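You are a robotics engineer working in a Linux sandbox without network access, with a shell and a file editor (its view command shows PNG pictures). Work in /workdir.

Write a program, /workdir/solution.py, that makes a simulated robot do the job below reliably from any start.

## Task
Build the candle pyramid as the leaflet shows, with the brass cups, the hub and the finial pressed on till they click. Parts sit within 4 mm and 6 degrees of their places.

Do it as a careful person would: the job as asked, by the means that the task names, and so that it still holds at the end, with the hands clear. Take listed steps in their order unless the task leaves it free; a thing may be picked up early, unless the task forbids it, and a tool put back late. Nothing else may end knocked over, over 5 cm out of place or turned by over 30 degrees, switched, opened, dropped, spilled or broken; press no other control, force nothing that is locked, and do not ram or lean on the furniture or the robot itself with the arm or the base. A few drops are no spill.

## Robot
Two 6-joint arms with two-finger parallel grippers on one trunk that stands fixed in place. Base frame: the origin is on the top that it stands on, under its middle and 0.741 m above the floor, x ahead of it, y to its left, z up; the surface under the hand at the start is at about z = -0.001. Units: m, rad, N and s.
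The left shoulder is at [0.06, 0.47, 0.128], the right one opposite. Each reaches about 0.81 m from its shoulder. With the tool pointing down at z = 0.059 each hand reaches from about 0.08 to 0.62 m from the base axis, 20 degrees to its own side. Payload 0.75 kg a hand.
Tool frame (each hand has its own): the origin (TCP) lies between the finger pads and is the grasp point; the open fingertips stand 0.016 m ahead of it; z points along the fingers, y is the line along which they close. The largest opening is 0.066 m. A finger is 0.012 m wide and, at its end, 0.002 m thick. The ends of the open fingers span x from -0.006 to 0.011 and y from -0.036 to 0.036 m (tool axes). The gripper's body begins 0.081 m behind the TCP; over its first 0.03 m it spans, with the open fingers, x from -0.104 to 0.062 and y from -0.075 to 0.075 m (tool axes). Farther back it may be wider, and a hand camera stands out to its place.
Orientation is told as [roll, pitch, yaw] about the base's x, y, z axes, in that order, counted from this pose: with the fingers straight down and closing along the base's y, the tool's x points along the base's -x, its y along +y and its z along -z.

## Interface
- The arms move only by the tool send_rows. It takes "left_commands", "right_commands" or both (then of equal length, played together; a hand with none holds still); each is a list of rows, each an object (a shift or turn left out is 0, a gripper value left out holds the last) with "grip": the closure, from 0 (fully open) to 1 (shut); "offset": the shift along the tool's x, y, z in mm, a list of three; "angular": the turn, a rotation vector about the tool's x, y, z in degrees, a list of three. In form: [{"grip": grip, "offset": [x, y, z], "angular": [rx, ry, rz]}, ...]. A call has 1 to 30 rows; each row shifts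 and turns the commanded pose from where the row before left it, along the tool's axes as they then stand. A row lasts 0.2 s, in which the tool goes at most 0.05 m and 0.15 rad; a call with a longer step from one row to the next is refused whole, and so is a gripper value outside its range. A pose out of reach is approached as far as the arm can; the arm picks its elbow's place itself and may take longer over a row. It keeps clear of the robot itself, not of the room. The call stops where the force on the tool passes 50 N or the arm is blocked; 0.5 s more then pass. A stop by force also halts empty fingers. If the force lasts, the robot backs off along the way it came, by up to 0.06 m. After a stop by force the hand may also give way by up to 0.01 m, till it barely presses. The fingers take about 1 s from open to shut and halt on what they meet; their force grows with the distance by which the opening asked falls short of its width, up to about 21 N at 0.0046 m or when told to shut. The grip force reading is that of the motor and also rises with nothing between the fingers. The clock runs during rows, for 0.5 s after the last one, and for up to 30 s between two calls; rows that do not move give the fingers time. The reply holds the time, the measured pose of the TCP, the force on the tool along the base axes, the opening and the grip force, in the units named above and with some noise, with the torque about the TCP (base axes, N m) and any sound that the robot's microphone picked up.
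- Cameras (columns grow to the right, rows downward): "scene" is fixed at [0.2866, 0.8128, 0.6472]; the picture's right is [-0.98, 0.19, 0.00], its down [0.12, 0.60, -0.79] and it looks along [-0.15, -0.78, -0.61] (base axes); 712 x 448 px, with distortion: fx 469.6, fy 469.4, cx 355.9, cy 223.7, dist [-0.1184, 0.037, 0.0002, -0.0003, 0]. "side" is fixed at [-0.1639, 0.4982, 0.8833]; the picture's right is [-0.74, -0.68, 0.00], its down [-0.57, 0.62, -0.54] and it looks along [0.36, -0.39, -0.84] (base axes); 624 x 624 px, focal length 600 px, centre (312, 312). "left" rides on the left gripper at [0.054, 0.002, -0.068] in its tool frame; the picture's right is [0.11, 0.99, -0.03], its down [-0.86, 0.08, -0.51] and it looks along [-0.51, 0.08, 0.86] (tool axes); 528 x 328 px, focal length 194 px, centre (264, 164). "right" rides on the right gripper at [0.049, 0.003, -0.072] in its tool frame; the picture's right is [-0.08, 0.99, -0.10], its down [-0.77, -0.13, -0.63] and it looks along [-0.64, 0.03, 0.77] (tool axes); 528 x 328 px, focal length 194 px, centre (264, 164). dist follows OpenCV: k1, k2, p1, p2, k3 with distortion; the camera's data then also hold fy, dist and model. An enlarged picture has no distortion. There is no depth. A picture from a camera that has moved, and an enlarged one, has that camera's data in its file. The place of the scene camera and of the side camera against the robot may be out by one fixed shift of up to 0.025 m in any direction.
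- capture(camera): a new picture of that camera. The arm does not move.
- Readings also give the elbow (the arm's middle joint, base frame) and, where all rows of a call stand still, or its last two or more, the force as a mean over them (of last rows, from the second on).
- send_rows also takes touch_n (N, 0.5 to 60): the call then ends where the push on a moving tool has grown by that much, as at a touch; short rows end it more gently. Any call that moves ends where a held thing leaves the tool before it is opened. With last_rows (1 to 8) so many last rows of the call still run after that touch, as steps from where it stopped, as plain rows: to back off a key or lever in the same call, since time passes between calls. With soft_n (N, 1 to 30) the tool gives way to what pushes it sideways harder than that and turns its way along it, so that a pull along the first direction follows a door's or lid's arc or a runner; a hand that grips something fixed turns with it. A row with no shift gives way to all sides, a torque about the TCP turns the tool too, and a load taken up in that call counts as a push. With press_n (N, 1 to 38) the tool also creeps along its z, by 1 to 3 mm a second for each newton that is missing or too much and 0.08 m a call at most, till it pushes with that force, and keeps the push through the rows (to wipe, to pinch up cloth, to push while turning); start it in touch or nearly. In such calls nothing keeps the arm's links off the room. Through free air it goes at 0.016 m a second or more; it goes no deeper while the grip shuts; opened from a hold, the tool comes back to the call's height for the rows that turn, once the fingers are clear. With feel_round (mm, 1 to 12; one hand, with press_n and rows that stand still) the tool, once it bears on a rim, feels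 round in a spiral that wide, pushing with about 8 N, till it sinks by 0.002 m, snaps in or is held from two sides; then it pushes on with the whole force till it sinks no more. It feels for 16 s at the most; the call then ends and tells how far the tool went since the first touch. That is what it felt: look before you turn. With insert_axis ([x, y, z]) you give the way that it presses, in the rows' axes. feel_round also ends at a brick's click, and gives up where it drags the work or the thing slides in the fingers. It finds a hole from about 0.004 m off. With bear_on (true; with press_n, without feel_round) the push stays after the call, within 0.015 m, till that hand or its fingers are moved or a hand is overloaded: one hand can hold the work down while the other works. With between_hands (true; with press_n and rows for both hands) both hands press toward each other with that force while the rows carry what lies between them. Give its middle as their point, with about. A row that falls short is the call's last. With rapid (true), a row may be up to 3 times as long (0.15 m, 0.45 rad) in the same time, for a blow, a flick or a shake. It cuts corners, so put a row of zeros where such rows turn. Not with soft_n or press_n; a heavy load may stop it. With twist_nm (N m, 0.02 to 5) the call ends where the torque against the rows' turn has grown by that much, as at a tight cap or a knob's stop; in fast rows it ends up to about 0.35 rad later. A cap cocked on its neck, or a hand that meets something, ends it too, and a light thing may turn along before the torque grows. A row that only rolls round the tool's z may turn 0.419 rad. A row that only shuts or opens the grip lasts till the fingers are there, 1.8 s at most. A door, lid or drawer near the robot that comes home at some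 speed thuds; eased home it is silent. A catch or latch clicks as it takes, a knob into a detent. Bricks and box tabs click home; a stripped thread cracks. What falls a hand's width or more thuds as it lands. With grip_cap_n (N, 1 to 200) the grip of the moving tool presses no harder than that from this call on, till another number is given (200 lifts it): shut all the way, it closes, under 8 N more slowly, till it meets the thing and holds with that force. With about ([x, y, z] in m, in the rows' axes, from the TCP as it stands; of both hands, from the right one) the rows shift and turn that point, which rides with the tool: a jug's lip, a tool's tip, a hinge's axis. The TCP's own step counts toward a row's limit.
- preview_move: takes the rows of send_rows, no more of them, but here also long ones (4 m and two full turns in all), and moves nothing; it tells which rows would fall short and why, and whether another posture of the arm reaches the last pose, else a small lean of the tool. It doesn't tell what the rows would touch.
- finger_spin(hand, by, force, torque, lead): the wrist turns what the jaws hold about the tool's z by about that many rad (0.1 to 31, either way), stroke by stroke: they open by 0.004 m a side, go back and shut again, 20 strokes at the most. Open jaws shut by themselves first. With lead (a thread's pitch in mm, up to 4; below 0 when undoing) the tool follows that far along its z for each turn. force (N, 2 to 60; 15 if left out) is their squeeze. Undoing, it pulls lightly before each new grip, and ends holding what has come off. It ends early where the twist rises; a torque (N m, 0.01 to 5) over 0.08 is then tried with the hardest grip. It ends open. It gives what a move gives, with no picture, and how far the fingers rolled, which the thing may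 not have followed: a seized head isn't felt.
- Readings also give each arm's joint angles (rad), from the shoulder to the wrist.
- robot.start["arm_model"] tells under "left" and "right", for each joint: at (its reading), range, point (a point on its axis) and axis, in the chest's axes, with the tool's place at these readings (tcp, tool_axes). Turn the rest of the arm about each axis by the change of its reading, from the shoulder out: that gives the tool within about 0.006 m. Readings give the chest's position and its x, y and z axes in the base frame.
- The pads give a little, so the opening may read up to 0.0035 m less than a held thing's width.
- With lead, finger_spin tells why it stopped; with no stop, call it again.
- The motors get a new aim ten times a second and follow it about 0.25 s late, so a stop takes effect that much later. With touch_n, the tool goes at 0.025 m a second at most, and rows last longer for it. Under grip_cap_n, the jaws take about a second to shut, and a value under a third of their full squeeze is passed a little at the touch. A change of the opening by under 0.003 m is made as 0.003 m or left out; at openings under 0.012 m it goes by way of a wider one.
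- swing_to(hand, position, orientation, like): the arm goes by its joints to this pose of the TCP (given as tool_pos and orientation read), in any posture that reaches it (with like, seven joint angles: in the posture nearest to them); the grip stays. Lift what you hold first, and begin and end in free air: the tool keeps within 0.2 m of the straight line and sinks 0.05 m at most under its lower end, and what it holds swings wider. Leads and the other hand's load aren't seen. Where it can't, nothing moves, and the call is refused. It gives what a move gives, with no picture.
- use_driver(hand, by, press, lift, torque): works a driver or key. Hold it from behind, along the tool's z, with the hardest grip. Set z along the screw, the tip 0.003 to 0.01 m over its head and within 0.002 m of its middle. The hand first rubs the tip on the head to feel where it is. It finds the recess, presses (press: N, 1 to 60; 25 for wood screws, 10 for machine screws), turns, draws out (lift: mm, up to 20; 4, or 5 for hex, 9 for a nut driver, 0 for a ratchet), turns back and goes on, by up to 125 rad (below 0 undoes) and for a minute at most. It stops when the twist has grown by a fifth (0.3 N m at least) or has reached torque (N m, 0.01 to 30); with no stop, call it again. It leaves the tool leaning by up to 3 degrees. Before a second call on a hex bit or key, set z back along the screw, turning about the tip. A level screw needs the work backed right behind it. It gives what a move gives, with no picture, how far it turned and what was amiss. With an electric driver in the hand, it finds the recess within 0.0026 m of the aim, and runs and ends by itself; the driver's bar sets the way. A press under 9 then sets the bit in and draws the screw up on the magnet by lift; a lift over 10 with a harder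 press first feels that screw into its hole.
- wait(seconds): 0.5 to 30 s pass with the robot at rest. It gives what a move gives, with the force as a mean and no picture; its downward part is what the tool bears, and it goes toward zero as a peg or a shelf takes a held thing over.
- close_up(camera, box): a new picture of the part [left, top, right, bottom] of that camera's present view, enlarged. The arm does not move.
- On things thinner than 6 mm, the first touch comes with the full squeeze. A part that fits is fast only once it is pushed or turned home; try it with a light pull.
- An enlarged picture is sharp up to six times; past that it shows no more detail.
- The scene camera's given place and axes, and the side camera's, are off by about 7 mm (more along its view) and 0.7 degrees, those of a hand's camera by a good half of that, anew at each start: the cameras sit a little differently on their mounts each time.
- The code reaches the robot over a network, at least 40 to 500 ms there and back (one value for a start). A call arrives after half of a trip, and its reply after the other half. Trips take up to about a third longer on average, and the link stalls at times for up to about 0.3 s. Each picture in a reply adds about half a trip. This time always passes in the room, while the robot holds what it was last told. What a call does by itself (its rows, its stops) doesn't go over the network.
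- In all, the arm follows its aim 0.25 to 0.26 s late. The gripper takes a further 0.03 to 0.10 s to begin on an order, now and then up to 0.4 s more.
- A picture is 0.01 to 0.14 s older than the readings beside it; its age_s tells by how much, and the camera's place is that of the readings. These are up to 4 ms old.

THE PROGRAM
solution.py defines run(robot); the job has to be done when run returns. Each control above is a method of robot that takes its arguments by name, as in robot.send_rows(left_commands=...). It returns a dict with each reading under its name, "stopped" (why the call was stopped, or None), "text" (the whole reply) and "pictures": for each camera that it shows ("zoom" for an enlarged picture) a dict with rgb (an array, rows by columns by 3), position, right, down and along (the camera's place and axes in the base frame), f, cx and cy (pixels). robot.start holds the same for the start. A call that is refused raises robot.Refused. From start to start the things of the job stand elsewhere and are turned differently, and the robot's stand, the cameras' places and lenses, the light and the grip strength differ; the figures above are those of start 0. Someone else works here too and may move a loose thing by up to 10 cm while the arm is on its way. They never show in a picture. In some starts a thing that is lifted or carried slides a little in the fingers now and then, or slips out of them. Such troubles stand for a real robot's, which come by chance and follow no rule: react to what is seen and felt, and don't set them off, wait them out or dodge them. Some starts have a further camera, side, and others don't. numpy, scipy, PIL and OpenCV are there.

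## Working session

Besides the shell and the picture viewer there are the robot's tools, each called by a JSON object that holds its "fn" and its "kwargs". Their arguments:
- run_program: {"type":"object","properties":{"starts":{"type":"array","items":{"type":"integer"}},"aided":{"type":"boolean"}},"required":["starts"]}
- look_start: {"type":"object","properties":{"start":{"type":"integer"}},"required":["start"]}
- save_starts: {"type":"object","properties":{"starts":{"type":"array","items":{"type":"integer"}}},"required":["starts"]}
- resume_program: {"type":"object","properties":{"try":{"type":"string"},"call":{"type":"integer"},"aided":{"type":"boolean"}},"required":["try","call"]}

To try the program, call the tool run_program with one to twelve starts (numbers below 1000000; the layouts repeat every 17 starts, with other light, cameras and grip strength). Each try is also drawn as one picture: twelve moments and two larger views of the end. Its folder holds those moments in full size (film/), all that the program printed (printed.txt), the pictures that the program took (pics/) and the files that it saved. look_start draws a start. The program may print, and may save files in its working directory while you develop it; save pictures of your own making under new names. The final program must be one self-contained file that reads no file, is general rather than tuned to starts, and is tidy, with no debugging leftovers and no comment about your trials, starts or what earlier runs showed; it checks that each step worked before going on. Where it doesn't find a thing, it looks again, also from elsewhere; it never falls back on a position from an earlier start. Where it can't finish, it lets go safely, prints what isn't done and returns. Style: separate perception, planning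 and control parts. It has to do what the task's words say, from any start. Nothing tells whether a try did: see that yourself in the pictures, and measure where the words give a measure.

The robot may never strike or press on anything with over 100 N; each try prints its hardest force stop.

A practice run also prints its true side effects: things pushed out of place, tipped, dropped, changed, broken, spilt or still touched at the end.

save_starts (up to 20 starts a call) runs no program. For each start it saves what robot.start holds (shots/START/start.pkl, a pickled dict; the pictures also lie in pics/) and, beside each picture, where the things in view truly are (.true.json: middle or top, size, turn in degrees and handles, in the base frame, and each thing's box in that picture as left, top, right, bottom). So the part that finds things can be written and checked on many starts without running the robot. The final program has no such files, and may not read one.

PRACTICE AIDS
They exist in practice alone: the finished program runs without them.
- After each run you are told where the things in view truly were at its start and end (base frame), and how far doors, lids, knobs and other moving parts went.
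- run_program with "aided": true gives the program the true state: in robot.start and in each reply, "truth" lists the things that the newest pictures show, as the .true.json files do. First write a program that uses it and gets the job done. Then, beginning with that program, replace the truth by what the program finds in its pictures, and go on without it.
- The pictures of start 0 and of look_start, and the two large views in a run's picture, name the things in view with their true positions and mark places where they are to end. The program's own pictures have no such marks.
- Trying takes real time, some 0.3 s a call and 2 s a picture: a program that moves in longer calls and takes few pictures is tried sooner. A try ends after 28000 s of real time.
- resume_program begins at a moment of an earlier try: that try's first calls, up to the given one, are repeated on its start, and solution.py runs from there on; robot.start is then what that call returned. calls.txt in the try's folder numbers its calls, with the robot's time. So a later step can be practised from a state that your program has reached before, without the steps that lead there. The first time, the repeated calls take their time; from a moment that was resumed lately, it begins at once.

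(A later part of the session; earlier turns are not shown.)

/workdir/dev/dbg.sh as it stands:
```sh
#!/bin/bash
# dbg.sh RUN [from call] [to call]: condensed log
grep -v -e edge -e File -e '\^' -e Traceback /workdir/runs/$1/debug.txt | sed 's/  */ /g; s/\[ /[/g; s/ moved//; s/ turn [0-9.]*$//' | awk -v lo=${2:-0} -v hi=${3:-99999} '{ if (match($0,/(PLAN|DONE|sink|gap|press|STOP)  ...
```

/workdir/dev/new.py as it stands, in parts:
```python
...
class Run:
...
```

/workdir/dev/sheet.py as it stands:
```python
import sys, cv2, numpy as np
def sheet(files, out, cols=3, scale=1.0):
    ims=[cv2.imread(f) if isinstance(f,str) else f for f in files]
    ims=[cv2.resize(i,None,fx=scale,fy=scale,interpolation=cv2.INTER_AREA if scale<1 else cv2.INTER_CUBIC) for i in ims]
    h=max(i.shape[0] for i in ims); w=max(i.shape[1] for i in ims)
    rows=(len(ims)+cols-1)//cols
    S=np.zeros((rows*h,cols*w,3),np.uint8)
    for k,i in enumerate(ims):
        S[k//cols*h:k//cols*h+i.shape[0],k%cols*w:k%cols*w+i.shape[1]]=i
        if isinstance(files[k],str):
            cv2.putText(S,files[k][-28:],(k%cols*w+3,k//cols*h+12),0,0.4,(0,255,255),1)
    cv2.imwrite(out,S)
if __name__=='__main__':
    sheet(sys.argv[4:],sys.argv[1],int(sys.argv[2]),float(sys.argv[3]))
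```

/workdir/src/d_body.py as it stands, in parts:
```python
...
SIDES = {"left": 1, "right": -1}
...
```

```bash
cd /workdir/dev && cat > d3.py <<'EOF'
from new import *
std=None
for name in sys.argv[1:]:
  R=Run(name);print('==',name)
  for n,k,t,r in R.L:
    if k in('send_rows','swing_to'):
        ex=[x for x in r if not any(x.endswith(e) for e in('stopped','text','_tool_pos','_orientation','_force','_torque','_gap','joint angles','_elbow','chest position','chest axes','pictures','heard',"z of")) and x!='t']
        for x in ex: print(n,k,x[:28],str(r[x])[:150],np.round(r[x.split()[0]+'_tool_pos'],2) if x.split()[0] in SIDES else '')
EOF
python d3.py 021_start33 021_start23 021_start25 021_start30 021_start28 021_start17 021_start27 021_start32 021_start26| cut -c1-220
```

```text
== 021_start33
161 send_rows left_mean force [-0.12, 0.45, 0.91] 
161 send_rows right_mean force [1.92, 0.09, 1.42] 
169 send_rows left_mean force [0.62, -0.23, 2.09] 
169 send_rows right_mean force [1.91, 0.02, 1.56] 
199 send_rows left_mean force [-0.56, 1.36, -0.91] 
199 send_rows right_mean force [2.22, 0.29, 1.43] 
203 send_rows left_mean force [2.52, -1.73, 0.05] 
203 send_rows right_mean force [2.05, 0.15, 1.42] 
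210 send_rows left_mean force [0.25, -0.37, 1.32] 
210 send_rows right_mean force [1.79, 0.1, 1.57] 
218 send_rows left_mean force [0.42, 0.04, 1.32] 
218 send_rows right_mean force [1.89, 0.02, 1.43] 
243 send_rows left_mean force [-1.04, 2.88, -1.72] 
243 send_rows right_mean force [0.95, 0.91, 0.05] 
247 send_rows left_mean force [4.73, -4.8, 0.9] 
247 send_rows right_mean force [0.9, 0.68, 0.03] 
254 send_rows left_mean force [1.57, -1.42, 0.93] 
254 send_rows right_mean force [0.61, 0.45, 0.14] 
264 send_rows left_mean force [-1.15, 0.54, 0.83] 
264 send_rows right_mean force [0.94, 0.38, 0.16] 
289 send_rows left_mean force [-0.3, 0.38, -0.61] 
289 send_rows right_mean force [-0.12, 0.7, -2.13] 
302 send_rows left_mean force [1.86, -0.64, 1.84] 
302 send_rows right_mean force [-0.03, -0.6, 0.54] 
310 send_rows left_mean force [1.94, -0.75, 1.86] 
310 send_rows right_mean force [0.02, 0.75, 3.61] 
319 send_rows left_mean force [-0.39, 0.79, 0.79] 
319 send_rows right_mean force [2.18, 6.85, 1.79] 
349 send_rows left_mean force [-0.68, -0.09, -2.08] 
349 send_rows right_mean force [-0.73, -1.82, -1.13] 
362 send_rows left_mean force [0.44, -0.28, -0.41] 
362 send_rows right_mean force [1.99, 1.21, 1.63] 
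369 send_rows left_mean force [0.88, -0.37, 0.72] 
369 send_rows right_mean force [2.04, 1.19, 1.76] 
391 send_rows left_mean force [2.63, -3.0, -0.57] 
391 send_rows right_mean force [1.82, 1.23, 1.61] 
396 send_rows left_mean force [0.37, -0.69, 1.28] 
396 send_rows right_mean force [1.98, 1.0, 1.54] 
404 send_rows left_mean force [-0.17, 1.09, 0.26] 
404 send_rows right_mean force [1.88, 1.09, 1.85] 
412 send_rows left_mean force [-0.47, -0.53, 2.03] 
412 send_rows right_mean force [1.94, 0.89, 1.63] 
433 send_rows left_mean force [-0.04, -1.11, -0.8] 
433 send_rows right_mean force [1.75, 1.12, 1.77] 
438 send_rows left_mean force [-0.04, 0.27, 0.62] 
438 send_rows right_mean force [1.77, 1.03, 1.7] 
446 send_rows left_mean force [1.58, -1.95, 0.03] 
446 send_rows right_mean force [1.95, 1.11, 1.72] 
454 send_rows left_mean force [0.95, -1.16, 1.83] 
454 send_rows right_mean force [1.9, 0.91, 1.66] 
473 send_rows left_mean force [-0.55, 0.11, -0.44] 
473 send_rows right_mean force [1.71, 0.92, 1.63] 
478 send_rows left_mean force [0.37, -1.05, 0.76] 
478 send_rows right_mean force [1.75, 0.82, 1.64] 
487 send_rows left_mean force [0.75, -0.76, 0.61] 
487 send_rows right_mean force [1.88, 1.23, 1.43] 
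496 send_rows left_mean force [0.38, -0.72, 1.71] 
496 send_rows right_mean force [1.63, 1.01, 1.62] 
519 send_rows left_mean force [-0.11, -0.88, -0.82] 
519 send_rows right_mean force [1.5, 1.12, 1.49] 
523 send_rows left_mean force [0.06, -0.2, 1.05] 
523 send_rows right_mean force [1.58, 0.92, 1.72] 
531 send_rows left_mean force [-2.3, 0.98, -0.61] 
531 send_rows right_mean force [1.7, 0.85, 1.59] 
539 send_rows left_mean force [-0.14, -0.47, 1.23] 
539 send_rows right_mean force [1.68, 1.01, 1.53] 
548 send_rows left_mean force [1.29, -2.91, 0.95] 
548 send_rows right_mean force [-0.61, -0.48, -0.2] 
568 send_rows left_mean force [-1.0, 1.74, -1.21] 
568 send_rows right_mean force [1.89, 1.11, 1.93] 
572 send_rows left_mean force [0.47, -0.35, 0.0] 
572 send_rows right_mean force [2.01, 0.75, 2.09] 
580 send_rows left_mean force [0.48, -0.37, 0.01] 
580 send_rows right_mean force [1.83, 0.77, 1.8] 
588 send_rows left_mean force [0.14, -0.55, 1.86] 
588 send_rows right_mean force [1.83, 0.84, 1.95] 
614 send_rows left_mean force [-0.12, 0.94, -0.41] 
614 send_rows right_mean force [-1.18, 0.14, -0.77] 
619 send_rows left_mean force [1.21, -1.21, 0.13] 
619 send_rows right_mean force [-1.14, 0.18, -1.04] 
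626 send_rows left_mean force [0.93, -0.13, 1.05] 
626 send_rows right_mean force [-0.88, 0.28, -1.04] 
634 send_rows left_mean force [0.45, -0.42, 1.24] 
634 send_rows right_mean force [-1.03, 0.06, -0.76] 
663 send_rows left_mean force [-0.29, 0.76, -0.98] 
663 send_rows right_mean force [-0.14, 0.7, -1.63] 
667 send_rows left_mean force [-0.46, 0.81, -0.4] 
667 send_rows right_mean force [-0.35, 0.69, -1.65] 
674 send_rows left_mean force [0.24, 0.2, -0.71] 
674 send_rows right_mean force [0.18, 0.53, -1.42] 
682 send_rows left_mean force [-0.12, -0.24, 2.28] 
682 send_rows right_mean force [-0.32, 0.8, -1.49] 
709 send_rows left_mean force [-0.35, 0.52, -0.85] 
709 send_rows right_mean force [0.04, 0.48, -2.05] 
721 send_rows left_mean force [0.96, -0.65, 1.63] 
721 send_rows right_mean force [0.62, 0.31, 1.49] 
729 send_rows left_mean force [0.84, -0.4, 1.45] 
729 send_rows right_mean force [0.67, -0.27, 2.92] 
738 send_rows left_mean force [0.63, 0.12, 0.97] 
738 send_rows right_mean force [2.43, 7.28, 1.7] 
759 send_rows left_mean force [1.66, -1.3, 1.9] 
759 send_rows right_mean force [-0.59, -1.15, -1.15] 
769 send_rows left_mean force [1.96, -0.99, 1.55] 
769 send_rows right_mean force [1.83, 0.57, -0.69] 
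780 send_rows left_mean force [1.82, -0.93, 1.8] 
780 send_rows right_mean force [1.09, 0.5, 0.88] 
806 send_rows left_mean force [-0.54, -0.32, -1.47] 
806 send_rows right_mean force [0.13, 1.13, 0.21] 
810 send_rows left_mean force [-0.61, -0.32, -1.77] 
810 send_rows right_mean force [0.34, 0.53, 0.96] 
817 send_rows left_mean force [-0.31, -0.5, -1.5] 
817 send_rows right_mean force [4.13, 1.64, -0.35] 
826 send_rows left_mean force [-0.3, -0.53, -1.48] 
826 send_rows right_mean force [0.92, 0.38, 1.16] 
848 send_rows left_mean force [-0.5, -0.53, -1.51] 
848 send_rows right_mean force [0.18, 0.15, -0.64] 
852 send_rows left_mean force [-0.49, -0.52, -1.39] 
852 send_rows right_mean force [-1.17, -0.89, 0.53] 
860 send_rows left_mean force [-1.04, 0.29, -1.72] 
860 send_rows right_mean force [-0.11, 0.43, 0.77] 
868 send_rows left_mean force [-0.71, 0.25, -1.56] 
868 send_rows right_mean force [0.49, 0.18, 2.08] 
894 send_rows left_mean force [1.74, -0.84, 1.83] 
894 send_rows right_mean force [0.16, 2.31, 0.81] 
898 send_rows left_mean force [1.6, -1.08, 1.84] 
898 send_rows right_mean force [-0.91, -1.29, -0.09] 
906 send_rows left_mean force [1.77, -1.11, 1.98] 
906 send_rows right_mean force [0.82, 0.34, 1.55] 
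914 send_rows left_mean force [1.71, -0.78, 1.79] 
914 send_rows right_mean force [-0.15, -1.16, 2.69] 
920 send_rows left_mean force [1.68, -0.87, 1.78] 
920 send_rows right_mean force [7.25, 7.37, -2.99] 
925 send_rows left_mean force [1.62, -0.95, 2.03] 
925 send_rows right_mean force [7.92, 7.74, -2.47] 
927 send_rows stopped in row 13 (right han the held thing left the tool; the commanded pose is now the measured one 
928 send_rows left_mean force [0.56, -0.15, 1.03] 
928 send_rows right_mean force [-0.47, -0.5, -0.31] 
931 send_rows left_mean force [1.02, 0.24, 0.97] 
931 send_rows right_mean force [3.71, 3.36, 1.88] 
== 021_start23
161 send_rows left_mean force [1.51, -0.77, 0.47] 
161 send_rows right_mean force [2.22, 0.73, 1.76] 
169 send_rows left_mean force [0.43, -0.7, 2.16] 
169 send_rows right_mean force [1.96, 0.49, 1.74] 
202 send_rows left_mean force [-0.89, 1.25, -0.84] 
202 send_rows right_mean force [1.83, 0.86, 1.7] 
206 send_rows left_mean force [2.83, -1.42, -0.08] 
206 send_rows right_mean force [1.97, 0.73, 1.63] 
214 send_rows left_mean force [1.84, -0.44, 0.06] 
214 send_rows right_mean force [2.02, 0.83, 1.82] 
222 send_rows left_mean force [0.42, -0.14, 2.07] 
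222 send_rows right_mean force [2.17, 0.47, 1.82] 
242 send_rows left_mean force [2.77, -3.99, 1.08] 
242 send_rows right_mean force [1.93, 0.81, 1.41] 
246 send_rows left_mean force [2.64, -4.38, 0.51] 
246 send_rows right_mean force [2.0, 1.0, 1.9] 
254 send_rows left_mean force [0.3, -0.44, 0.71] 
254 send_rows right_mean force [1.8, 0.6, 1.62] 
262 send_rows left_mean force [0.88, -0.31, 2.36] 
262 send_rows right_mean force [1.71, 1.05, 1.71] 
281 send_rows left_mean force [-2.28, 2.27, -1.34] 
281 send_rows right_mean force [1.65, 0.91, 1.47] 
294 send_rows left_mean force [2.08, -0.99, 1.75] 
294 send_rows right_mean force [0.69, 0.41, 1.41] 
302 send_rows left_mean force [1.76, -0.84, 1.93] 
302 send_rows right_mean force [-0.29, 0.24, 1.88] 
311 send_rows left_mean force [-0.73, 0.77, 0.56] 
311 send_rows right_mean force [3.14, 3.61, 0.71] 
341 send_rows left_mean force [0.44, 0.0, -0.37] 
341 send_rows right_mean force [-3.4, -3.78, -1.37] 
355 send_rows left_mean force [0.17, -2.51, -0.53] 
355 send_rows right_mean force [0.73, 0.0, 1.31] 
363 send_rows left_mean force [-0.09, -0.94, 1.53] 
363 send_rows right_mean force [0.59, 0.38, 1.41] 
372 send_rows left_mean force [7.12, -5.98, -0.34] 
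372 send_rows right_mean force [0.29, 0.12, 1.53] 
393 send_rows left_mean force [-0.44, 0.84, -0.38] 
393 send_rows right_mean force [0.24, 0.5, -0.91] 
398 send_rows left_mean force [0.95, -1.18, 0.01] 
398 send_rows right_mean force [0.22, 0.66, -1.15] 
406 send_rows left_mean force [0.88, -1.33, -0.57] 
406 send_rows right_mean force [0.28, 0.54, -0.81] 
413 send_rows left_mean force [0.44, -0.01, 1.14] 
413 send_rows right_mean force [0.41, 0.66, -1.05] 
461 send_rows left_mean force [-1.26, 2.64, -1.09] 
461 send_rows right_mean force [0.41, 0.48, -0.93] 
465 send_rows left_mean force [-0.08, -0.81, 1.12] 
465 send_rows right_mean force [0.19, 0.22, -0.76] 
473 send_rows left hand out of reach, appr row 3 (row 3: the arm would meet the robot's body; short by 0.006 m and 0.0 rad) [0.14 0.32 0.06]
475 send_rows left hand out of reach, appr row 3 (row 3: the arm would meet the robot's body; short by 0.006 m and 0.0 rad) [0.14 0.32 0.06]
484 send_rows left hand out of reach, appr row 29 (row 29: the arm would meet the robot's body; short by 0.001 m and 0.105 rad) [0.13 0.32 0.05]
487 send_rows left hand out of reach, appr row 3 (row 3: the arm would meet the robot's body; short by 0.001 m and 0.07 rad) [0.14 0.32 0.05]
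498 send_rows left_mean force [0.47, -1.91, 0.53] 
498 send_rows right_mean force [0.22, 0.36, -0.84] 
542 send_rows left_mean force [0.13, -0.17, 2.16] 
542 send_rows right_mean force [0.15, 0.29, -0.6] 
568 send_rows left_mean force [3.33, -1.72, -0.65] 
568 send_rows right_mean force [0.31, 0.32, -0.56] 
572 send_rows left_mean force [0.59, -0.56, 1.14] 
572 send_rows right_mean force [0.04, 0.51, -0.64] 
580 send_rows left_mean force [0.13, -0.71, 1.33] 
580 send_rows right_mean force [0.3, 0.31, -0.63] 
589 send_rows left_mean force [-0.01, -1.68, 3.66] 
589 send_rows right_mean force [0.19, 0.37, -0.85] 
599 send_rows left_mean force [-1.77, 1.67, -0.11] 
599 send_rows right_mean force [0.66, 0.57, -0.77] 
601 send_rows left_mean force [-0.58, 0.97, -1.7] 
601 send_rows right_mean force [0.48, 0.42, -0.56] 
607 send_rows left_mean force [0.53, -3.23, -0.71] 
607 send_rows right_mean force [0.21, 0.49, -0.4] 
615 send_rows left_mean force [-0.27, -0.14, 2.22] 
615 send_rows right_mean force [0.38, 0.3, -0.59] 
637 send_rows left_mean force [-0.6, 1.16, -0.48] 
637 send_rows right_mean force [0.36, 0.38, -0.89] 
641 send_rows left_mean force [0.09, 0.31, 0.71] 
641 send_rows right_mean force [0.38, 0.5, -0.65] 
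649 send_rows left_mean force [0.38, 0.23, 0.98] 
649 send_rows right_mean force [0.24, 0.39, -0.66] 
653 send_rows left_mean force [-2.67, 0.58, -0.11] 
653 send_rows right_mean force [0.31, 0.48, -0.66] 
662 send_rows left_mean force [-0.01, -0.56, 1.21] 
662 send_rows right_mean force [0.33, 0.51, -0.54] 
666 send_rows left_mean force [-1.93, 0.45, 0.25] 
666 send_rows right_mean force [0.41, 0.36, -0.53] 
674 send_rows left_mean force [2.6, -1.11, 0.0] 
674 send_rows right_mean force [0.42, 0.23, -0.38] 
679 send_rows left_mean force [0.61, -0.56, 1.11] 
679 send_rows right_mean force [0.32, 0.2, -0.67] 
687 send_rows left_mean force [0.63, -0.77, 1.33] 
687 send_rows right_mean force [0.33, 0.32, -0.42] 
694 send_rows left_mean force [0.24, -1.47, 1.19] 
694 send_rows right_mean force [0.28, 0.47, -0.52] 
717 send_rows left_mean force [-3.61, 2.99, -1.26] 
717 send_rows right_mean force [0.21, 0.4, -0.43] 
722 send_rows left_mean force [-1.63, 0.45, 0.8] 
722 send_rows right_mean force [0.49, 0.29, -0.52] 
730 send_rows left_mean force [2.62, -0.86, 0.44] 
730 send_rows right_mean force [0.36, 0.43, -0.49] 
738 send_rows left_mean force [0.4, 0.04, 1.17] 
738 send_rows right_mean force [0.47, 0.43, -0.59] 
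767 send_rows left_mean force [-1.07, 2.32, -0.92] 
767 send_rows right_mean force [1.13, 0.4, 1.0] 
772 send_rows left_mean force [-1.31, 2.68, 0.74] 
772 send_rows right_mean force [1.52, 0.29, 1.14] 
780 send_rows left_mean force [0.19, -0.27, 0.09] 
780 send_rows right_mean force [1.3, 0.31, 0.93] 
788 send_rows left_mean force [0.32, -0.61, 2.43] 
788 send_rows right_mean force [1.27, 0.41, 1.05] 
810 send_rows left_mean force [0.44, -0.23, -0.22] 
810 send_rows right_mean force [1.21, 0.23, 0.95] 
814 send_rows left_mean force [0.43, -0.86, 1.22] 
814 send_rows right_mean force [1.12, 0.3, 1.18] 
822 send_rows left_mean force [2.12, -1.54, -0.2] 
822 send_rows right_mean force [1.25, 0.44, 1.04] 
830 send_rows left_mean force [0.43, -0.14, 0.72] 
830 send_rows right_mean force [1.33, 0.66, 0.84] 
856 send_rows left_mean force [0.01, 0.02, -0.51] 
856 send_rows right_mean force [0.29, 0.38, -1.33] 
868 send_rows left_mean force [1.94, -0.68, 1.93] 
868 send_rows right_mean force [0.12, 0.14, 1.26] 
876 send_rows left_mean force [1.88, -0.81, 2.11] 
876 send_rows right_mean force [0.72, 0.36, 1.26] 
885 send_rows left_mean force [0.85, -1.0, 0.1] 
885 send_rows right_mean force [4.07, 6.93, 1.64] 
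910 send_rows left_mean force [-1.76, 0.73, -2.37] 
910 send_rows right_mean force [1.3, 2.73, 0.58] 
920 send_rows left_mean force [-1.41, 0.87, -2.4] 
920 send_rows right_mean force [-2.43, -1.15, 0.38] 
929 send_rows left_mean force [-1.85, 0.99, -2.33] 
929 send_rows right_mean force [1.03, -0.05, 1.89] 
957 send_rows left_mean force [0.47, -0.47, -0.5] 
957 send_rows right_mean force [3.61, 5.89, 1.88] 
961 send_rows left_mean force [0.51, -0.78, -0.55] 
961 send_rows right_mean force [3.05, 3.35, -0.56] 
968 send_rows left_mean force [0.27, -0.7, -0.56] 
968 send_rows right_mean force [0.94, 1.05, 1.42] 
977 send_rows left_mean force [0.72, -0.66, -0.54] 
977 send_rows right_mean force [-1.66, -1.33, 1.79] 
1004 send_rows left_mean force [0.77, -0.38, 1.47] 
1004 send_rows right_mean force [0.44, 0.62, -0.48] 
1009 send_rows left_mean force [0.96, -0.37, 1.3] 
1009 send_rows right_mean force [0.69, 0.81, 1.38] 
1016 send_rows left_mean force [0.71, -0.37, 1.21] 
1016 send_rows right_mean force [3.03, 0.73, -1.03] 
1024 send_rows left_mean force [0.67, -0.3, 1.27] 
< truncated lines 287-1413 >
...d_rows right_mean force [2.3, 0.9, 0.11] 
1618 send_rows left_mean force [1.76, -1.53, 1.71] 
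1618 send_rows right_mean force [0.99, 0.17, -0.59] 
1626 send_rows left_mean force [1.54, -1.56, 1.71] 
1626 send_rows right_mean force [1.92, 0.72, -0.01] 
1630 send_rows left_mean force [1.81, -1.39, 1.79] 
1630 send_rows right_mean force [-2.48, -0.02, -0.56] 
1637 send_rows left_mean force [1.63, -1.39, 1.56] 
1637 send_rows right_mean force [2.14, 1.27, -0.94] 
1641 send_rows left_mean force [1.49, -1.4, 1.61] 
1641 send_rows right_mean force [-2.72, -0.8, 0.06] 
1649 send_rows left_mean force [1.74, -1.32, 1.52] 
1649 send_rows right_mean force [-0.97, -1.35, -0.25] 
1653 send_rows left_mean force [1.52, -1.4, 1.72] 
1653 send_rows right_mean force [-1.4, -2.7, 0.11] 
1660 send_rows left_mean force [1.52, -1.37, 1.39] 
1660 send_rows right_mean force [1.61, 0.79, -0.43] 
1664 send_rows left_mean force [1.41, -1.44, 1.63] 
1664 send_rows right_mean force [-2.87, -0.8, 0.12] 
1671 send_rows left_mean force [1.6, -1.59, 1.51] 
1671 send_rows right_mean force [1.06, 1.11, -0.27] 
1679 send_rows left_mean force [1.77, -1.4, 1.67] 
1679 send_rows right_mean force [0.14, 1.25, 2.25] 
1704 send_rows left_mean force [1.58, -1.54, 1.34] 
1704 send_rows right_mean force [0.35, 0.85, 0.12] 
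1708 send_rows left_mean force [1.55, -1.4, 1.55] 
1708 send_rows right_mean force [2.45, 4.32, 1.25] 
== 021_start26
207 send_rows left_mean force [3.97, -0.91, 0.23] 
207 send_rows right_mean force [1.88, 1.22, 1.51] 
216 send_rows left_mean force [-0.14, -0.14, 1.8] 
216 send_rows right_mean force [2.01, 0.91, 1.72] 
246 send_rows left_mean force [0.44, -0.17, -0.23] 
246 send_rows right_mean force [1.73, 0.82, 1.38] 
250 send_rows left_mean force [-1.53, 1.96, 0.03] 
250 send_rows right_mean force [1.83, 0.89, 1.55] 
257 send_rows left_mean force [3.95, -2.56, 0.02] 
257 send_rows right_mean force [1.86, 0.68, 1.59] 
267 send_rows left_mean force [0.5, -0.37, 1.56] 
267 send_rows right_mean force [1.79, 0.71, 1.67] 
294 send_rows left_mean force [1.79, -3.11, 0.85] 
294 send_rows right_mean force [0.07, -0.01, -1.98] 
298 send_rows left_mean force [4.35, -3.7, -0.6] 
298 send_rows right_mean force [0.0, -0.06, -1.93] 
306 send_rows left_mean force [-3.61, 0.41, -1.12] 
306 send_rows right_mean force [-0.02, -0.2, -2.04] 
315 send_rows left_mean force [0.64, -0.28, 2.26] 
315 send_rows right_mean force [-0.02, -0.18, -1.78] 
335 send_rows left_mean force [0.41, -0.34, -0.51] 
335 send_rows right_mean force [0.05, -0.22, -1.7] 
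347 send_rows left_mean force [1.93, -1.3, 1.62] 
347 send_rows right_mean force [1.71, 2.44, -0.66] 
355 send_rows left_mean force [1.71, -1.17, 1.35] 
355 send_rows right_mean force [0.57, 0.19, 2.13] 
364 send_rows left_mean force [0.73, -0.64, 1.21] 
364 send_rows right_mean force [3.02, 5.4, 1.03] 
393 send_rows left_mean force [-5.62, 3.14, -1.06] 
393 send_rows right_mean force [0.0, -0.18, -0.59] 
405 send_rows left_mean force [-2.19, -0.21, -0.4] 
405 send_rows right_mean force [-0.02, -0.35, 0.84] 
412 send_rows left_mean force [1.05, -0.03, 0.83] 
412 send_rows right_mean force [0.22, -0.19, 0.61] 
421 send_rows left_mean force [4.91, -4.6, -0.5] 
421 send_rows right_mean force [0.03, 1.1, 0.79] 
442 send_rows left_mean force [-2.19, 2.45, -0.37] 
442 send_rows right_mean force [1.51, 1.64, 1.4] 
447 send_rows left_mean force [0.42, -1.39, -0.49] 
447 send_rows right_mean force [1.33, 1.8, 1.65] 
454 send_rows left_mean force [-2.36, 1.73, 0.01] 
454 send_rows right_mean force [1.55, 1.82, 1.53] 
462 send_rows left_mean force [0.59, -0.36, 2.29] 
462 send_rows right_mean force [1.48, 1.5, 1.4] 
483 send_rows left_mean force [-0.23, 0.21, -0.12] 
483 send_rows right_mean force [1.4, 1.51, 1.51] 
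488 send_rows left_mean force [0.79, -0.42, 1.05] 
488 send_rows right_mean force [1.28, 1.56, 1.33] 
495 send_rows left_mean force [0.26, 0.0, 1.38] 
495 send_rows right_mean force [1.35, 1.56, 1.45] 
503 send_rows left_mean force [-0.14, -0.12, 1.76] 
503 send_rows right_mean force [1.32, 1.53, 1.31] 
580 send_rows left_mean force [0.3, -0.58, -1.85] 
580 send_rows right_mean force [1.02, 1.41, 1.35] 
663 send_rows left_mean force [-0.18, 0.23, 0.58] 
663 send_rows right_mean force [1.17, 0.95, 0.6] 
667 send_rows left_mean force [0.24, -0.36, 0.09] 
667 send_rows right_mean force [1.39, 1.24, 0.81] 
674 send_rows left_mean force [-0.28, 0.42, -0.56] 
674 send_rows right_mean force [1.28, 1.17, 0.68] 
682 send_rows left_mean force [0.16, -0.87, 1.43] 
682 send_rows right_mean force [1.45, 0.91, 0.71] 
732 send_rows left_mean force [-0.19, -0.22, -0.78] 
732 send_rows right_mean force [1.25, 0.75, 0.74] 
736 send_rows left_mean force [0.41, -0.83, 1.44] 
736 send_rows right_mean force [1.28, 0.69, 0.73] 
744 send_rows left_mean force [0.52, -0.12, 1.48] 
744 send_rows right_mean force [1.24, 0.89, 0.54] 
752 send_rows left_mean force [0.34, -0.5, 1.74] 
752 send_rows right_mean force [1.47, 1.05, 0.66] 
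777 send_rows left_mean force [-2.54, 3.4, -0.71] 
777 send_rows right_mean force [1.53, 0.78, 0.76] 
781 send_rows left_mean force [4.68, -3.05, -0.8] 
781 send_rows right_mean force [1.24, 0.88, 0.62] 
789 send_rows left_mean force [1.95, -1.69, 0.24] 
789 send_rows right_mean force [1.4, 0.87, 0.65] 
797 send_rows left_mean force [0.5, -0.28, 1.69] 
797 send_rows right_mean force [1.41, 0.6, 0.82] 
823 send_rows left_mean force [-0.14, -0.19, -0.05] 
823 send_rows right_mean force [1.32, 0.91, 0.45] 
827 send_rows left_mean force [1.35, -0.67, -0.21] 
827 send_rows right_mean force [1.19, 0.83, 0.47] 
835 send_rows left_mean force [1.54, -0.02, -0.96] 
835 send_rows right_mean force [1.3, 0.77, 0.86] 
843 send_rows left_mean force [0.41, -0.39, 2.34] 
843 send_rows right_mean force [1.25, 0.65, 0.25] 
872 send_rows left_mean force [1.8, -3.61, 0.15] 
872 send_rows right_mean force [0.91, 0.3, 0.15] 
876 send_rows left_mean force [0.45, -0.51, 1.03] 
876 send_rows right_mean force [1.4, 0.2, 0.27] 
884 send_rows left_mean force [0.5, -0.52, 1.54] 
884 send_rows right_mean force [1.26, 0.44, 0.06] 
892 send_rows left_mean force [0.82, 0.03, 2.65] 
892 send_rows right_mean force [1.13, -0.02, -0.03] 
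920 send_rows left_mean force [-0.57, 0.53, -0.05] 
920 send_rows right_mean force [0.28, 0.92, -0.65] 
932 send_rows left_mean force [1.67, -1.56, 1.41] 
932 send_rows right_mean force [0.17, 0.6, 1.27] 
939 send_rows left_mean force [1.81, -1.47, 1.46] 
939 send_rows right_mean force [-1.01, -2.35, 0.48] 
948 send_rows left_mean force [-2.73, 0.92, -0.17] 
948 send_rows right_mean force [2.14, 5.22, 1.38] 
970 send_rows left_mean force [1.22, -0.11, 0.38] 
970 send_rows right_mean force [0.19, 1.29, 0.13] 
980 send_rows left_mean force [1.55, -0.04, 0.49] 
980 send_rows right_mean force [-0.09, 0.05, 1.09] 
988 send_rows left_mean force [1.23, 0.0, 0.76] 
988 send_rows right_mean force [-0.33, -0.52, 1.15] 
1013 send_rows left_mean force [-0.18, -0.48, -1.02] 
1013 send_rows right_mean force [-0.55, -1.07, -0.69] 
1017 send_rows left_mean force [-0.26, -0.4, -0.78] 
1017 send_rows right_mean force [0.09, -0.24, 1.09] 
1024 send_rows left_mean force [-0.43, -0.39, -0.89] 
1024 send_rows right_mean force [0.27, -0.25, 0.82] 
1032 send_rows left_mean force [-0.19, -0.07, -0.94] 
1032 send_rows right_mean force [0.05, -1.68, 3.75] 
1073 send_rows left_mean force [0.09, -0.19, 0.4] 
1073 send_rows right_mean force [-1.19, -2.98, -1.66] 
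1077 send_rows left_mean force [0.09, -0.26, -0.05] 
1077 send_rows right_mean force [2.22, 1.67, 0.24] 
1086 send_rows left_mean force [0.27, -0.18, 0.43] 
1086 send_rows right_mean force [0.32, 0.4, 0.92] 
1094 send_rows left_mean force [0.15, -0.14, 0.24] 
1094 send_rows right_mean force [0.77, -0.39, 2.35] 
1121 send_rows left_mean force [-1.04, 0.67, -1.69] 
1121 send_rows right_mean force [2.24, 2.78, 0.62] 
1125 send_rows left_mean force [-1.07, 0.52, -1.61] 
1125 send_rows right_mean force [0.0, -0.22, 0.94] 
1132 send_rows left_mean force [-0.8, 0.67, -1.22] 
1132 send_rows right_mean force [0.4, 0.67, 1.44] 
1140 send_rows left_mean force [-0.98, 0.75, -1.28] 
1140 send_rows right_mean force [-0.48, 0.01, 2.16] 
1168 send_rows left_mean force [-1.55, 0.8, -2.14] 
1168 send_rows right_mean force [2.17, 4.3, 0.97] 
1173 send_rows left_mean force [-1.38, 0.53, -1.93] 
1173 send_rows right_mean force [1.26, 1.17, 0.74] 
1180 send_rows left_mean force [-1.57, 0.64, -2.01] 
1180 send_rows right_mean force [0.14, 0.63, 1.39] 
1188 send_rows left_mean force [-1.26, 0.71, -1.94] 
1188 send_rows right_mean force [-0.57, -0.06, 1.4] 
1199 send_rows left_mean force [-1.59, 0.54, -1.74] 
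1199 send_rows right_mean force [0.16, -0.15, -0.93] 
1201 send_rows left_mean force [-1.53, 0.72, -1.79] 
1201 send_rows right_mean force [-0.15, -0.93, -1.64] 
1211 send_rows left_mean force [-0.84, 2.56, 0.51] 
1211 send_rows right_mean force [1.28, 1.15, 0.93] 
1219 send_rows left_mean force [-1.37, 7.23, 0.48] 
1219 send_rows right_mean force [1.16, 1.14, 1.15] 
1252 send_rows left_mean force [0.92, -1.69, 0.58] 
1252 send_rows right_mean force [1.82, 0.81, 1.57] 
1266 send_rows left_mean force [1.84, -1.24, 1.78] 
1266 send_rows right_mean force [1.87, 1.44, 0.22] 
1274 send_rows left_mean force [1.78, -1.09, 1.65] 
1274 send_rows right_mean force [-0.96, -1.26, 1.3] 
1286 send_rows left_mean force [1.39, -1.27, 1.27] 
1286 send_rows right_mean force [-0.06, 0.45, -0.56] 
1288 send_rows left_mean force [1.48, -1.1, 1.64] 
1288 send_rows right_mean force [-0.01, -0.07, -1.87] 
1298 send_rows left_mean force [-0.01, -0.91, 1.41] 
1298 send_rows right_mean force [0.82, 0.67, -0.01] 
1308 send_rows left_mean force [-0.34, 1.69, 2.57] 
1308 send_rows right_mean force [0.89, 0.5, -0.07] 
1331 send_rows left_mean force [1.04, -0.83, -0.14] 
1331 send_rows right_mean force [1.17, 0.25, -0.12] 
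1345 send_rows left_mean force [1.66, -1.46, 1.88] 
1345 send_rows right_mean force [0.79, 1.1, 0.67] 
1353 send_rows left_mean force [1.92, -1.65, 1.63] 
1353 send_rows right_mean force [0.66, 0.32, 3.46] 
1361 send_rows left_mean force [-1.73, 0.48, -0.23] 
1361 send_rows right_mean force [0.62, 1.12, 0.59] 
1391 send_rows left_mean force [1.6, -1.09, 1.23] 
1391 send_rows right_mean force [0.5, 1.15, 0.72] 
1395 send_rows left_mean force [1.79, -0.76, 1.33] 
1395 send_rows right_mean force [0.58, 3.13, 0.85] 
1505 send_rows left_mean force [1.91, -0.66, 1.3] 
1505 send_rows right_mean force [-1.81, -1.41, 0.03] 
1513 send_rows left_mean force [2.04, -0.78, 1.1] 
1513 send_rows right_mean force [0.59, 0.57, 1.57] 
1523 send_rows left_mean force [1.81, -0.09, 1.28] 
1523 send_rows right_mean force [-0.02, -1.31, -0.58] 
1527 send_rows left_mean force [1.89, -0.81, 1.53] 
1527 send_rows right_mean force [-0.3, 0.62, 1.33] 
1537 send_rows left_mean force [-0.35, -0.38, 1.17] 
1537 send_rows right_mean force [1.65, 1.32, 1.41] 
1562 send_rows left_mean force [0.3, 0.13, 1.13] 
1562 send_rows right_mean force [1.38, 1.61, 1.4] 
1571 send_rows left_mean force [-0.55, 4.2, 0.09] 
1571 send_rows right_mean force [1.32, 1.36, 1.36] 
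1580 send_rows left_mean force [0.19, -1.51, 3.85] 
1580 send_rows right_mean force [1.6, 1.14, 1.39] 
1596 send_rows left_mean force [-0.08, -0.38, 1.42] 
1596 send_rows right_mean force [0.82, 0.88, 0.49] 
1628 send_rows left_mean force [0.86, -0.27, 1.38] 
1628 send_rows right_mean force [1.56, 1.26, 1.5] 
1661 send_rows left_mean force [0.64, -0.04, 1.53] 
1661 send_rows right_mean force [1.78, 1.41, 1.7] 
1691 send_rows left_mean force [0.03, 0.32, -0.91] 
1691 send_rows right_mean force [0.81, 1.16, 0.89] 
1706 send_rows left_mean force [1.92, -0.69, 1.78] 
1706 send_rows right_mean force [-0.44, 0.84, 1.13] 
1715 send_rows left_mean force [1.8, -0.45, 1.64] 
1715 send_rows right_mean force [0.2, 1.0, 2.97] 
1724 send_rows left_mean force [1.66, -0.57, 1.63] 
1724 send_rows right_mean force [0.25, 0.21, -0.56] 
1728 send_rows left_mean force [2.01, -0.57, 1.53] 
1728 send_rows right_mean force [-0.13, 0.29, 1.37] 
1739 send_rows left_mean force [0.66, -3.6, -0.95] 
1739 send_rows right_mean force [1.93, 0.83, 1.44] 
1748 send_rows left_mean force [0.12, 1.08, 1.39] 
1748 send_rows right_mean force [1.67, 1.02, 1.29] 
1759 send_rows left_mean force [-1.79, 0.09, -0.73] 
1759 send_rows right_mean force [1.49, 1.13, 1.25] 
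1762 send_rows left_mean force [-1.03, -0.39, 0.42] 
1762 send_rows right_mean force [1.46, 0.88, 1.58] 
1770 send_rows left_mean force [2.06, 0.02, -0.89] 
1770 send_rows right_mean force [1.72, 1.23, 1.36] 
1778 send_rows left_mean force [-1.17, -0.08, 0.78] 
1778 send_rows right_mean force [1.74, 1.21, 1.61] 
1789 send_rows left_mean force [-0.39, 0.4, -0.73] 
1789 send_rows right_mean force [1.74, 1.18, 1.25] 
1792 send_rows left_mean force [-0.55, 2.34, 0.46] 
1792 send_rows right_mean force [1.78, 1.01, 1.42] 
1801 send_rows left_mean force [0.45, -0.24, 1.66] 
1801 send_rows right_mean force [1.53, 1.02, 1.06] 
1810 send_rows left_mean force [0.35, 0.16, 6.43] 
1810 send_rows right_mean force [1.79, 1.04, 1.27] 
1821 send_rows left_mean force [0.04, 0.05, -0.61] 
1821 send_rows right_mean force [1.6, 1.16, 1.38] 
1824 send_rows left_mean force [0.33, -0.71, 1.3] 
1824 send_rows right_mean force [1.57, 0.91, 1.36] 
1831 send_rows left_mean force [0.92, -1.04, -1.32] 
1831 send_rows right_mean force [1.69, 0.84, 1.26] 
1839 send_rows left_mean force [-0.88, 1.44, 0.9] 
1839 send_rows right_mean force [1.38, 1.14, 1.4] 
1854 send_rows left_mean force [0.12, -0.34, 1.64] 
1854 send_rows right_mean force [1.86, 0.82, 1.33] 
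1889 send_rows left_mean force [0.24, -1.43, 0.33] 
1889 send_rows right_mean force [1.49, 1.29, 1.75] 
1922 send_rows left_mean force [-0.18, -0.48, 1.23] 
1922 send_rows right_mean force [1.67, 0.81, 1.68] 
1953 send_rows left_mean force [-0.09, 1.67, -0.34] 
1953 send_rows right_mean force [1.76, 1.26, 1.5] 
1955 send_rows left_mean force [0.12, -0.1, -1.94] 
1955 send_rows right_mean force [1.66, 1.01, 1.51] 
1961 send_rows left_mean force [0.94, -2.3, -0.73] 
1961 send_rows right_mean force [1.89, 1.0, 1.44] 
1969 send_rows left_mean force [0.48, -0.4, 3.57] 
1969 send_rows right_mean force [1.77, 1.06, 1.55] 
1979 send_rows left_mean force [-0.59, 0.56, -0.37] 
1979 send_rows right_mean force [1.58, 1.15, 1.25] 
1982 send_rows left_mean force [0.07, -0.79, 1.23] 
1982 send_rows right_mean force [1.68, 1.07, 1.36] 
1989 send_rows left_mean force [0.19, -2.74, -0.58] 
1989 send_rows right_mean force [1.75, 1.03, 1.47] 
1997 send_rows left_mean force [-0.6, 0.01, 3.2] 
1997 send_rows right_mean force [1.85, 0.95, 1.3] 
2014 send_rows left_mean force [0.23, -0.71, 1.08] 
2014 send_rows right_mean force [1.31, 1.4, 1.33] 
2047 send_rows left_mean force [0.26, -0.25, 1.42] 
2047 send_rows right_mean force [1.49, 1.33, 1.74] 
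2057 send_rows left_mean force [0.67, -0.8, -0.78] 
2057 send_rows right_mean force [1.52, 1.41, 1.67] 
```

```bash
cd /workdir/dev && grep -n preview ../runs/004_start0/calls.txt | head -3; grep -n -i -A6 preview ../runs/004_start0/printed.txt | head -30; grep -n -B1 -A4 preview_move ../runs/004_start0/solution.py | head -30; head -c 1500 ../runs/004_start0/printed.txt
```

```text
61:61 64.3 s preview_move
28-    r=call('close_up',camera='left',box=[132,82,396,246])
29:    r=robot.preview_move(left_commands=[{'offset':[0,0,-700]}]); print(r)
['Refused', 'start']
swing_to 0.65 1.2 [0.3858, 0.0623, 0.14] [0.023, 0.021, -0.002] [-4.0, 5.0, -1.6] [0.895, 0.648, 0.0, 0.897, 0.003, 1.63, 0.894] 0.066 [] None
wait 0.84 3.1 [0.3865, 0.0614, 0.1396] [0.021, 0.021, -0.002] [-3.7, 6.0, -1.0] [0.895, 0.651, 0.0, 0.892, 0.003, 1.628, 0.894] 0.066 [] None
send_rows 0.50 4.1 [0.3865, 0.0614, 0.1396] [0.021, 0.021, -0.002] [-4.6, 4.7, -1.6] [0.895, 0.651, 0.0, 0.892, 0.003, 1.628, 0.894] 0.066 [] None
t: 4.1
left_tool_pos: [0.3865, 0.0614, 0.1396]
left_orientation: [0.021, 0.021, -0.002]
left_contact_force: [-4.6, 4.7, -1.6]
left_mean force: [-4.28, 4.97, -1.5]
left_torque: [0.04, -0.01, 0.07]
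left_finger_gap: 0.066
left_gripper_force: 0.0
left_joint angles: [0.895, 0.651, 0.0, 0.892, 0.003, 1.628, 0.894]
left_elbow: [0.2028, 0.2911, 0.3308]
right_tool_pos: [0.3223, -0.1416, 0.2663]
right_orientation: [-0.018, 0.014, 0.005]
right_contact_force: [-0.8, -0.5, -0.5]
right_mean force: [-0.89, -1.32, -0.81]
right_torque: [0.01, -0.04, 0.0]
right_finger_gap: 0.066
right_gripper_force: 0.1
right_joint angles: [0.897, 0.248, 0.0, 1.115, 0.0, 1.801, 0.89]
right_elbow: [0.1419, -0.3668, 0.404]
left joints allow a turn about the tool's z of: [3.84, -2.094]
chest position: [-0.0, 0.0, 0.1281]
chest axes: [[1.0, 0.0, 0.0], [0.0, 1.0, 0.0], [0.0, 0.0, 1.0]]
<class 'dict'> []
send_rows 0.72 5.6 [0.3865, 0.0614, 0.1396] [0.021, 0.021, -0.002] [-4.6, 5.6, -2.2] [0.895, 0.651, 0.0, 0.892, 0.003, 1.628, 0.894] 0.066 [] None
axis 0
send_rows 0.73 6
```

```bash
cd /workdir/dev && sed -i "s/'_force',/'force',/" d3.py && python d3.py 021_start33 021_start23 021_start25 021_start30 021_start28 021_start17 021_start27 021_start32 021_start26 021_start31| sed 's/send_rows//; s/hand out of reach, appr//; s/hand out of reach, app//; s/the arm would meet the robot.s//' | cut -c1-130 | awk '/^==/{c=0} c++<7' ; grep -a "'text'" ../runs/004_start0/printed.txt | tail -1 | cut -c1-900
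```

```text
== 021_start33
927  stopped in row 13 (right han the held thing left the tool; the commanded pose is now the measured one 
== 021_start23
473  left  row 3 (row 3:  body; short by 0.006 m and 0.0 rad) [0.14 0.32 0.06]
475  left  row 3 (row 3:  body; short by 0.006 m and 0.0 rad) [0.14 0.32 0.06]
484  left  row 29 (row 29:  body; short by 0.001 m and 0.105 rad) [0.13 0.32 0.05]
487  left  row 3 (row 3:  body; short by 0.001 m and 0.07 rad) [0.14 0.32 0.05]
== 021_start25
508  left  row 7 (row 7:  body; short by 0.007 m and 0.087 rad) [0.18 0.34 0.06]
510  left  row 4 (row 4:  body; short by 0.003 m and 0.035 rad) [0.18 0.34 0.06]
518  left  row 16 (row 16:  body; short by 0.009 m and 0.0 rad) [0.16 0.32 0.05]
520  left  row 1 (row 1:  body; short by 0.003 m and 0.0 rad) [0.16 0.32 0.05]
522  left  row 9 (row 9:  body; short by 0.001 m and 0.087 rad) [0.16 0.32 0.05]
524  left  row 3 (row 3:  body; short by 0.0 m and 0.07 rad) [0.16 0.32 0.05]
== 021_start30
417  left  row 28 (row 28: joint 5 at its end (1 is at the shoulder); short by 0.007 m and 0.035 rad) [0.29 0.08 0.34]
418  left  row 1 (row 1: joint 5 at its end (1 is at the shoulder); short by 0.007 m and 0.035 rad) [0.28 0.08 0.34]
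530  left  row 9 (row 9:  body; short by 0.0 m and 0.105 rad) [0.17 0.35 0.06]
532  left  row 3 (row 3:  body; short by 0.001 m and 0.087 rad) [0.17 0.35 0.06]
548  left  row 1 (row 1:  body; short by 0.001 m and 0.07 rad) [0.17 0.35 0.06]
550  left  row 3 (row 3:  body; short by 0.001 m and 0.07 rad) [0.17 0.35 0.06]
== 021_start28
511  stopped in row 8 (left hand) the held thing left the tool; the commanded pose is now the measured one 
== 021_start17
== 021_start27
== 021_start32
== 021_start26
== 021_start31
395  left  row 25 (row 25:  body; short by 0.008 m and 0.052 rad) [0.07 0.32 0.06]
398  left  row 2 (row 2:  body; short by 0.004 m and 0.017 rad) [0.07 0.32 0.06]
400  left  row 5 (row 5:  body; short by 0.004 m and 0.087 rad) [0.07 0.33 0.05]
402  left  row 7 (row 7:  body; short by 0.004 m and 0.017 rad) [0.07 0.33 0.05]
422  left  row 14 (row 14:  body; short by 0.003 m and 0.105 rad) [0.05 0.32 0.05]
424  left  row 4 (row 4:  body; short by 0.002 m and 0.07 rad) [0.05 0.32 0.05]
{'stopped': None, 'text': 'left hand would fall short: row 1 (row 1: the arm is stretched; short by 0.622 m and 0.0 rad; no clear posture reaches the last pose from here)', 'left hand would fall short': 'row 1 (row 1: the arm is stretched; short by 0.622 m and 0.0 rad; no clear posture reaches the last pose from here)', 'pictures': {}}
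```

```bash
cd /workdir/dev && ./dbg.sh 021_start33 896 935 | head -24; echo; ./dbg.sh 021_start23 1216 1270 | head -24
```

```text
 DONE 896 vane [0.1 -0.1 1.1 -0.8 2.7 1.7]
 see vane [899, 902] q=0.87 [-0.8 -0.2 0.9] tilt 3.7
 PLAN 902 vane right (14, 20) lean 16/20 seat [226. 51. 159.]
 see vane [907] q=0.88 [0.2 -0.3 -0. ] tilt 3.7
 sink 909 +4 left -1.4 z 41.4 [1.5 0.7] F 0
 gap 914 right nominal 8.9
 see vane [916] q=0.68 [-0.5 0.7 -0.6] tilt 3.1
 PLAN 916 vane right (14, 20) lean 15/19 seat [226. 51. 159.]
Trying again, as the right arm finds no free way.
 gap 920 right nominal 12.0
 PLAN 920 vane right (14, 20) lean 18/19 seat [226. 51. 159.]
Trying again, as the right arm finds no free way.
 gap 925 right nominal 11.6
 STOP 927 stopped in row 13 (right hand): the held thing left the tool; the commanded pose is now the measured one
 SOUND 927 heard thud
Trying again, as stopped in row 13 (right hand): the held thing left the tool; the commanded pose is now the measured one.
 gap 928 right nominal 0.0
 finds vane 938 [(412, -78, 28, 169)]
 see vane [941, 945] q=0.82 [0.1 -0.4 0.4] tilt 168.3
Trying again, as there is no way to bring the vane to its place.
 see vane [949, 952] q=0.86 [0.1 0.2 0.2] tilt 168.1
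Trying again, as there is no way to bring the vane to its place.
 see vane [955, 958] q=0.76 [0.1 -0.3 0.1] tilt 168.3
Trying again, as there is no way to bring the vane to its place.

 DONE 1216 vane [-0.1 0.2 0.7 -0.2 1.9 -0.7]
 see vane [1220, 1224] q=0.92 [-2.7 -1.6 0.5] tilt 3.6
 PLAN 1224 vane right (14, 20) lean 6/27 lay-by [216. 86. 1.]
 see vane [1228] q=0.92 [0.3 0. -0. ] tilt 3.6
 sink 1230 +5 left -0.3 z 42.2 [-0.3 0.2] F 2
 gap 1236 right nominal 8.9
 see vane [1238] q=0.91 [0. 0.2 -0.3] tilt 3.6
 PLAN 1238 vane right (14, 20) lean 6/27 lay-by [216. 86. 1.]
 SOUND 1242 heard pop
 see vane [1243] q=0.51 [0.4 -0.6 0.4] tilt 31.6
 sink 1245 +0 left 38.8 z 45.0 [0.1 -13.2] F 19
 see vane [1254, 1257] q=0.83 [0.9 1.7 12.1] tilt 35.9
 PLAN 1257 vane left (14, 20) lean 25/20 seat [394. 61. 159.]
 see vane [1262] q=0.83 [0. 0.1 0.2] tilt 36.1
 sink 1264 +4 left -0.9 z 62.2 [0.5 -0.6] F 1
 gap 1269 left nominal 8.9
 see vane [1271] q=0.77 [-0.1 -1. 0.2] tilt 35.8
```

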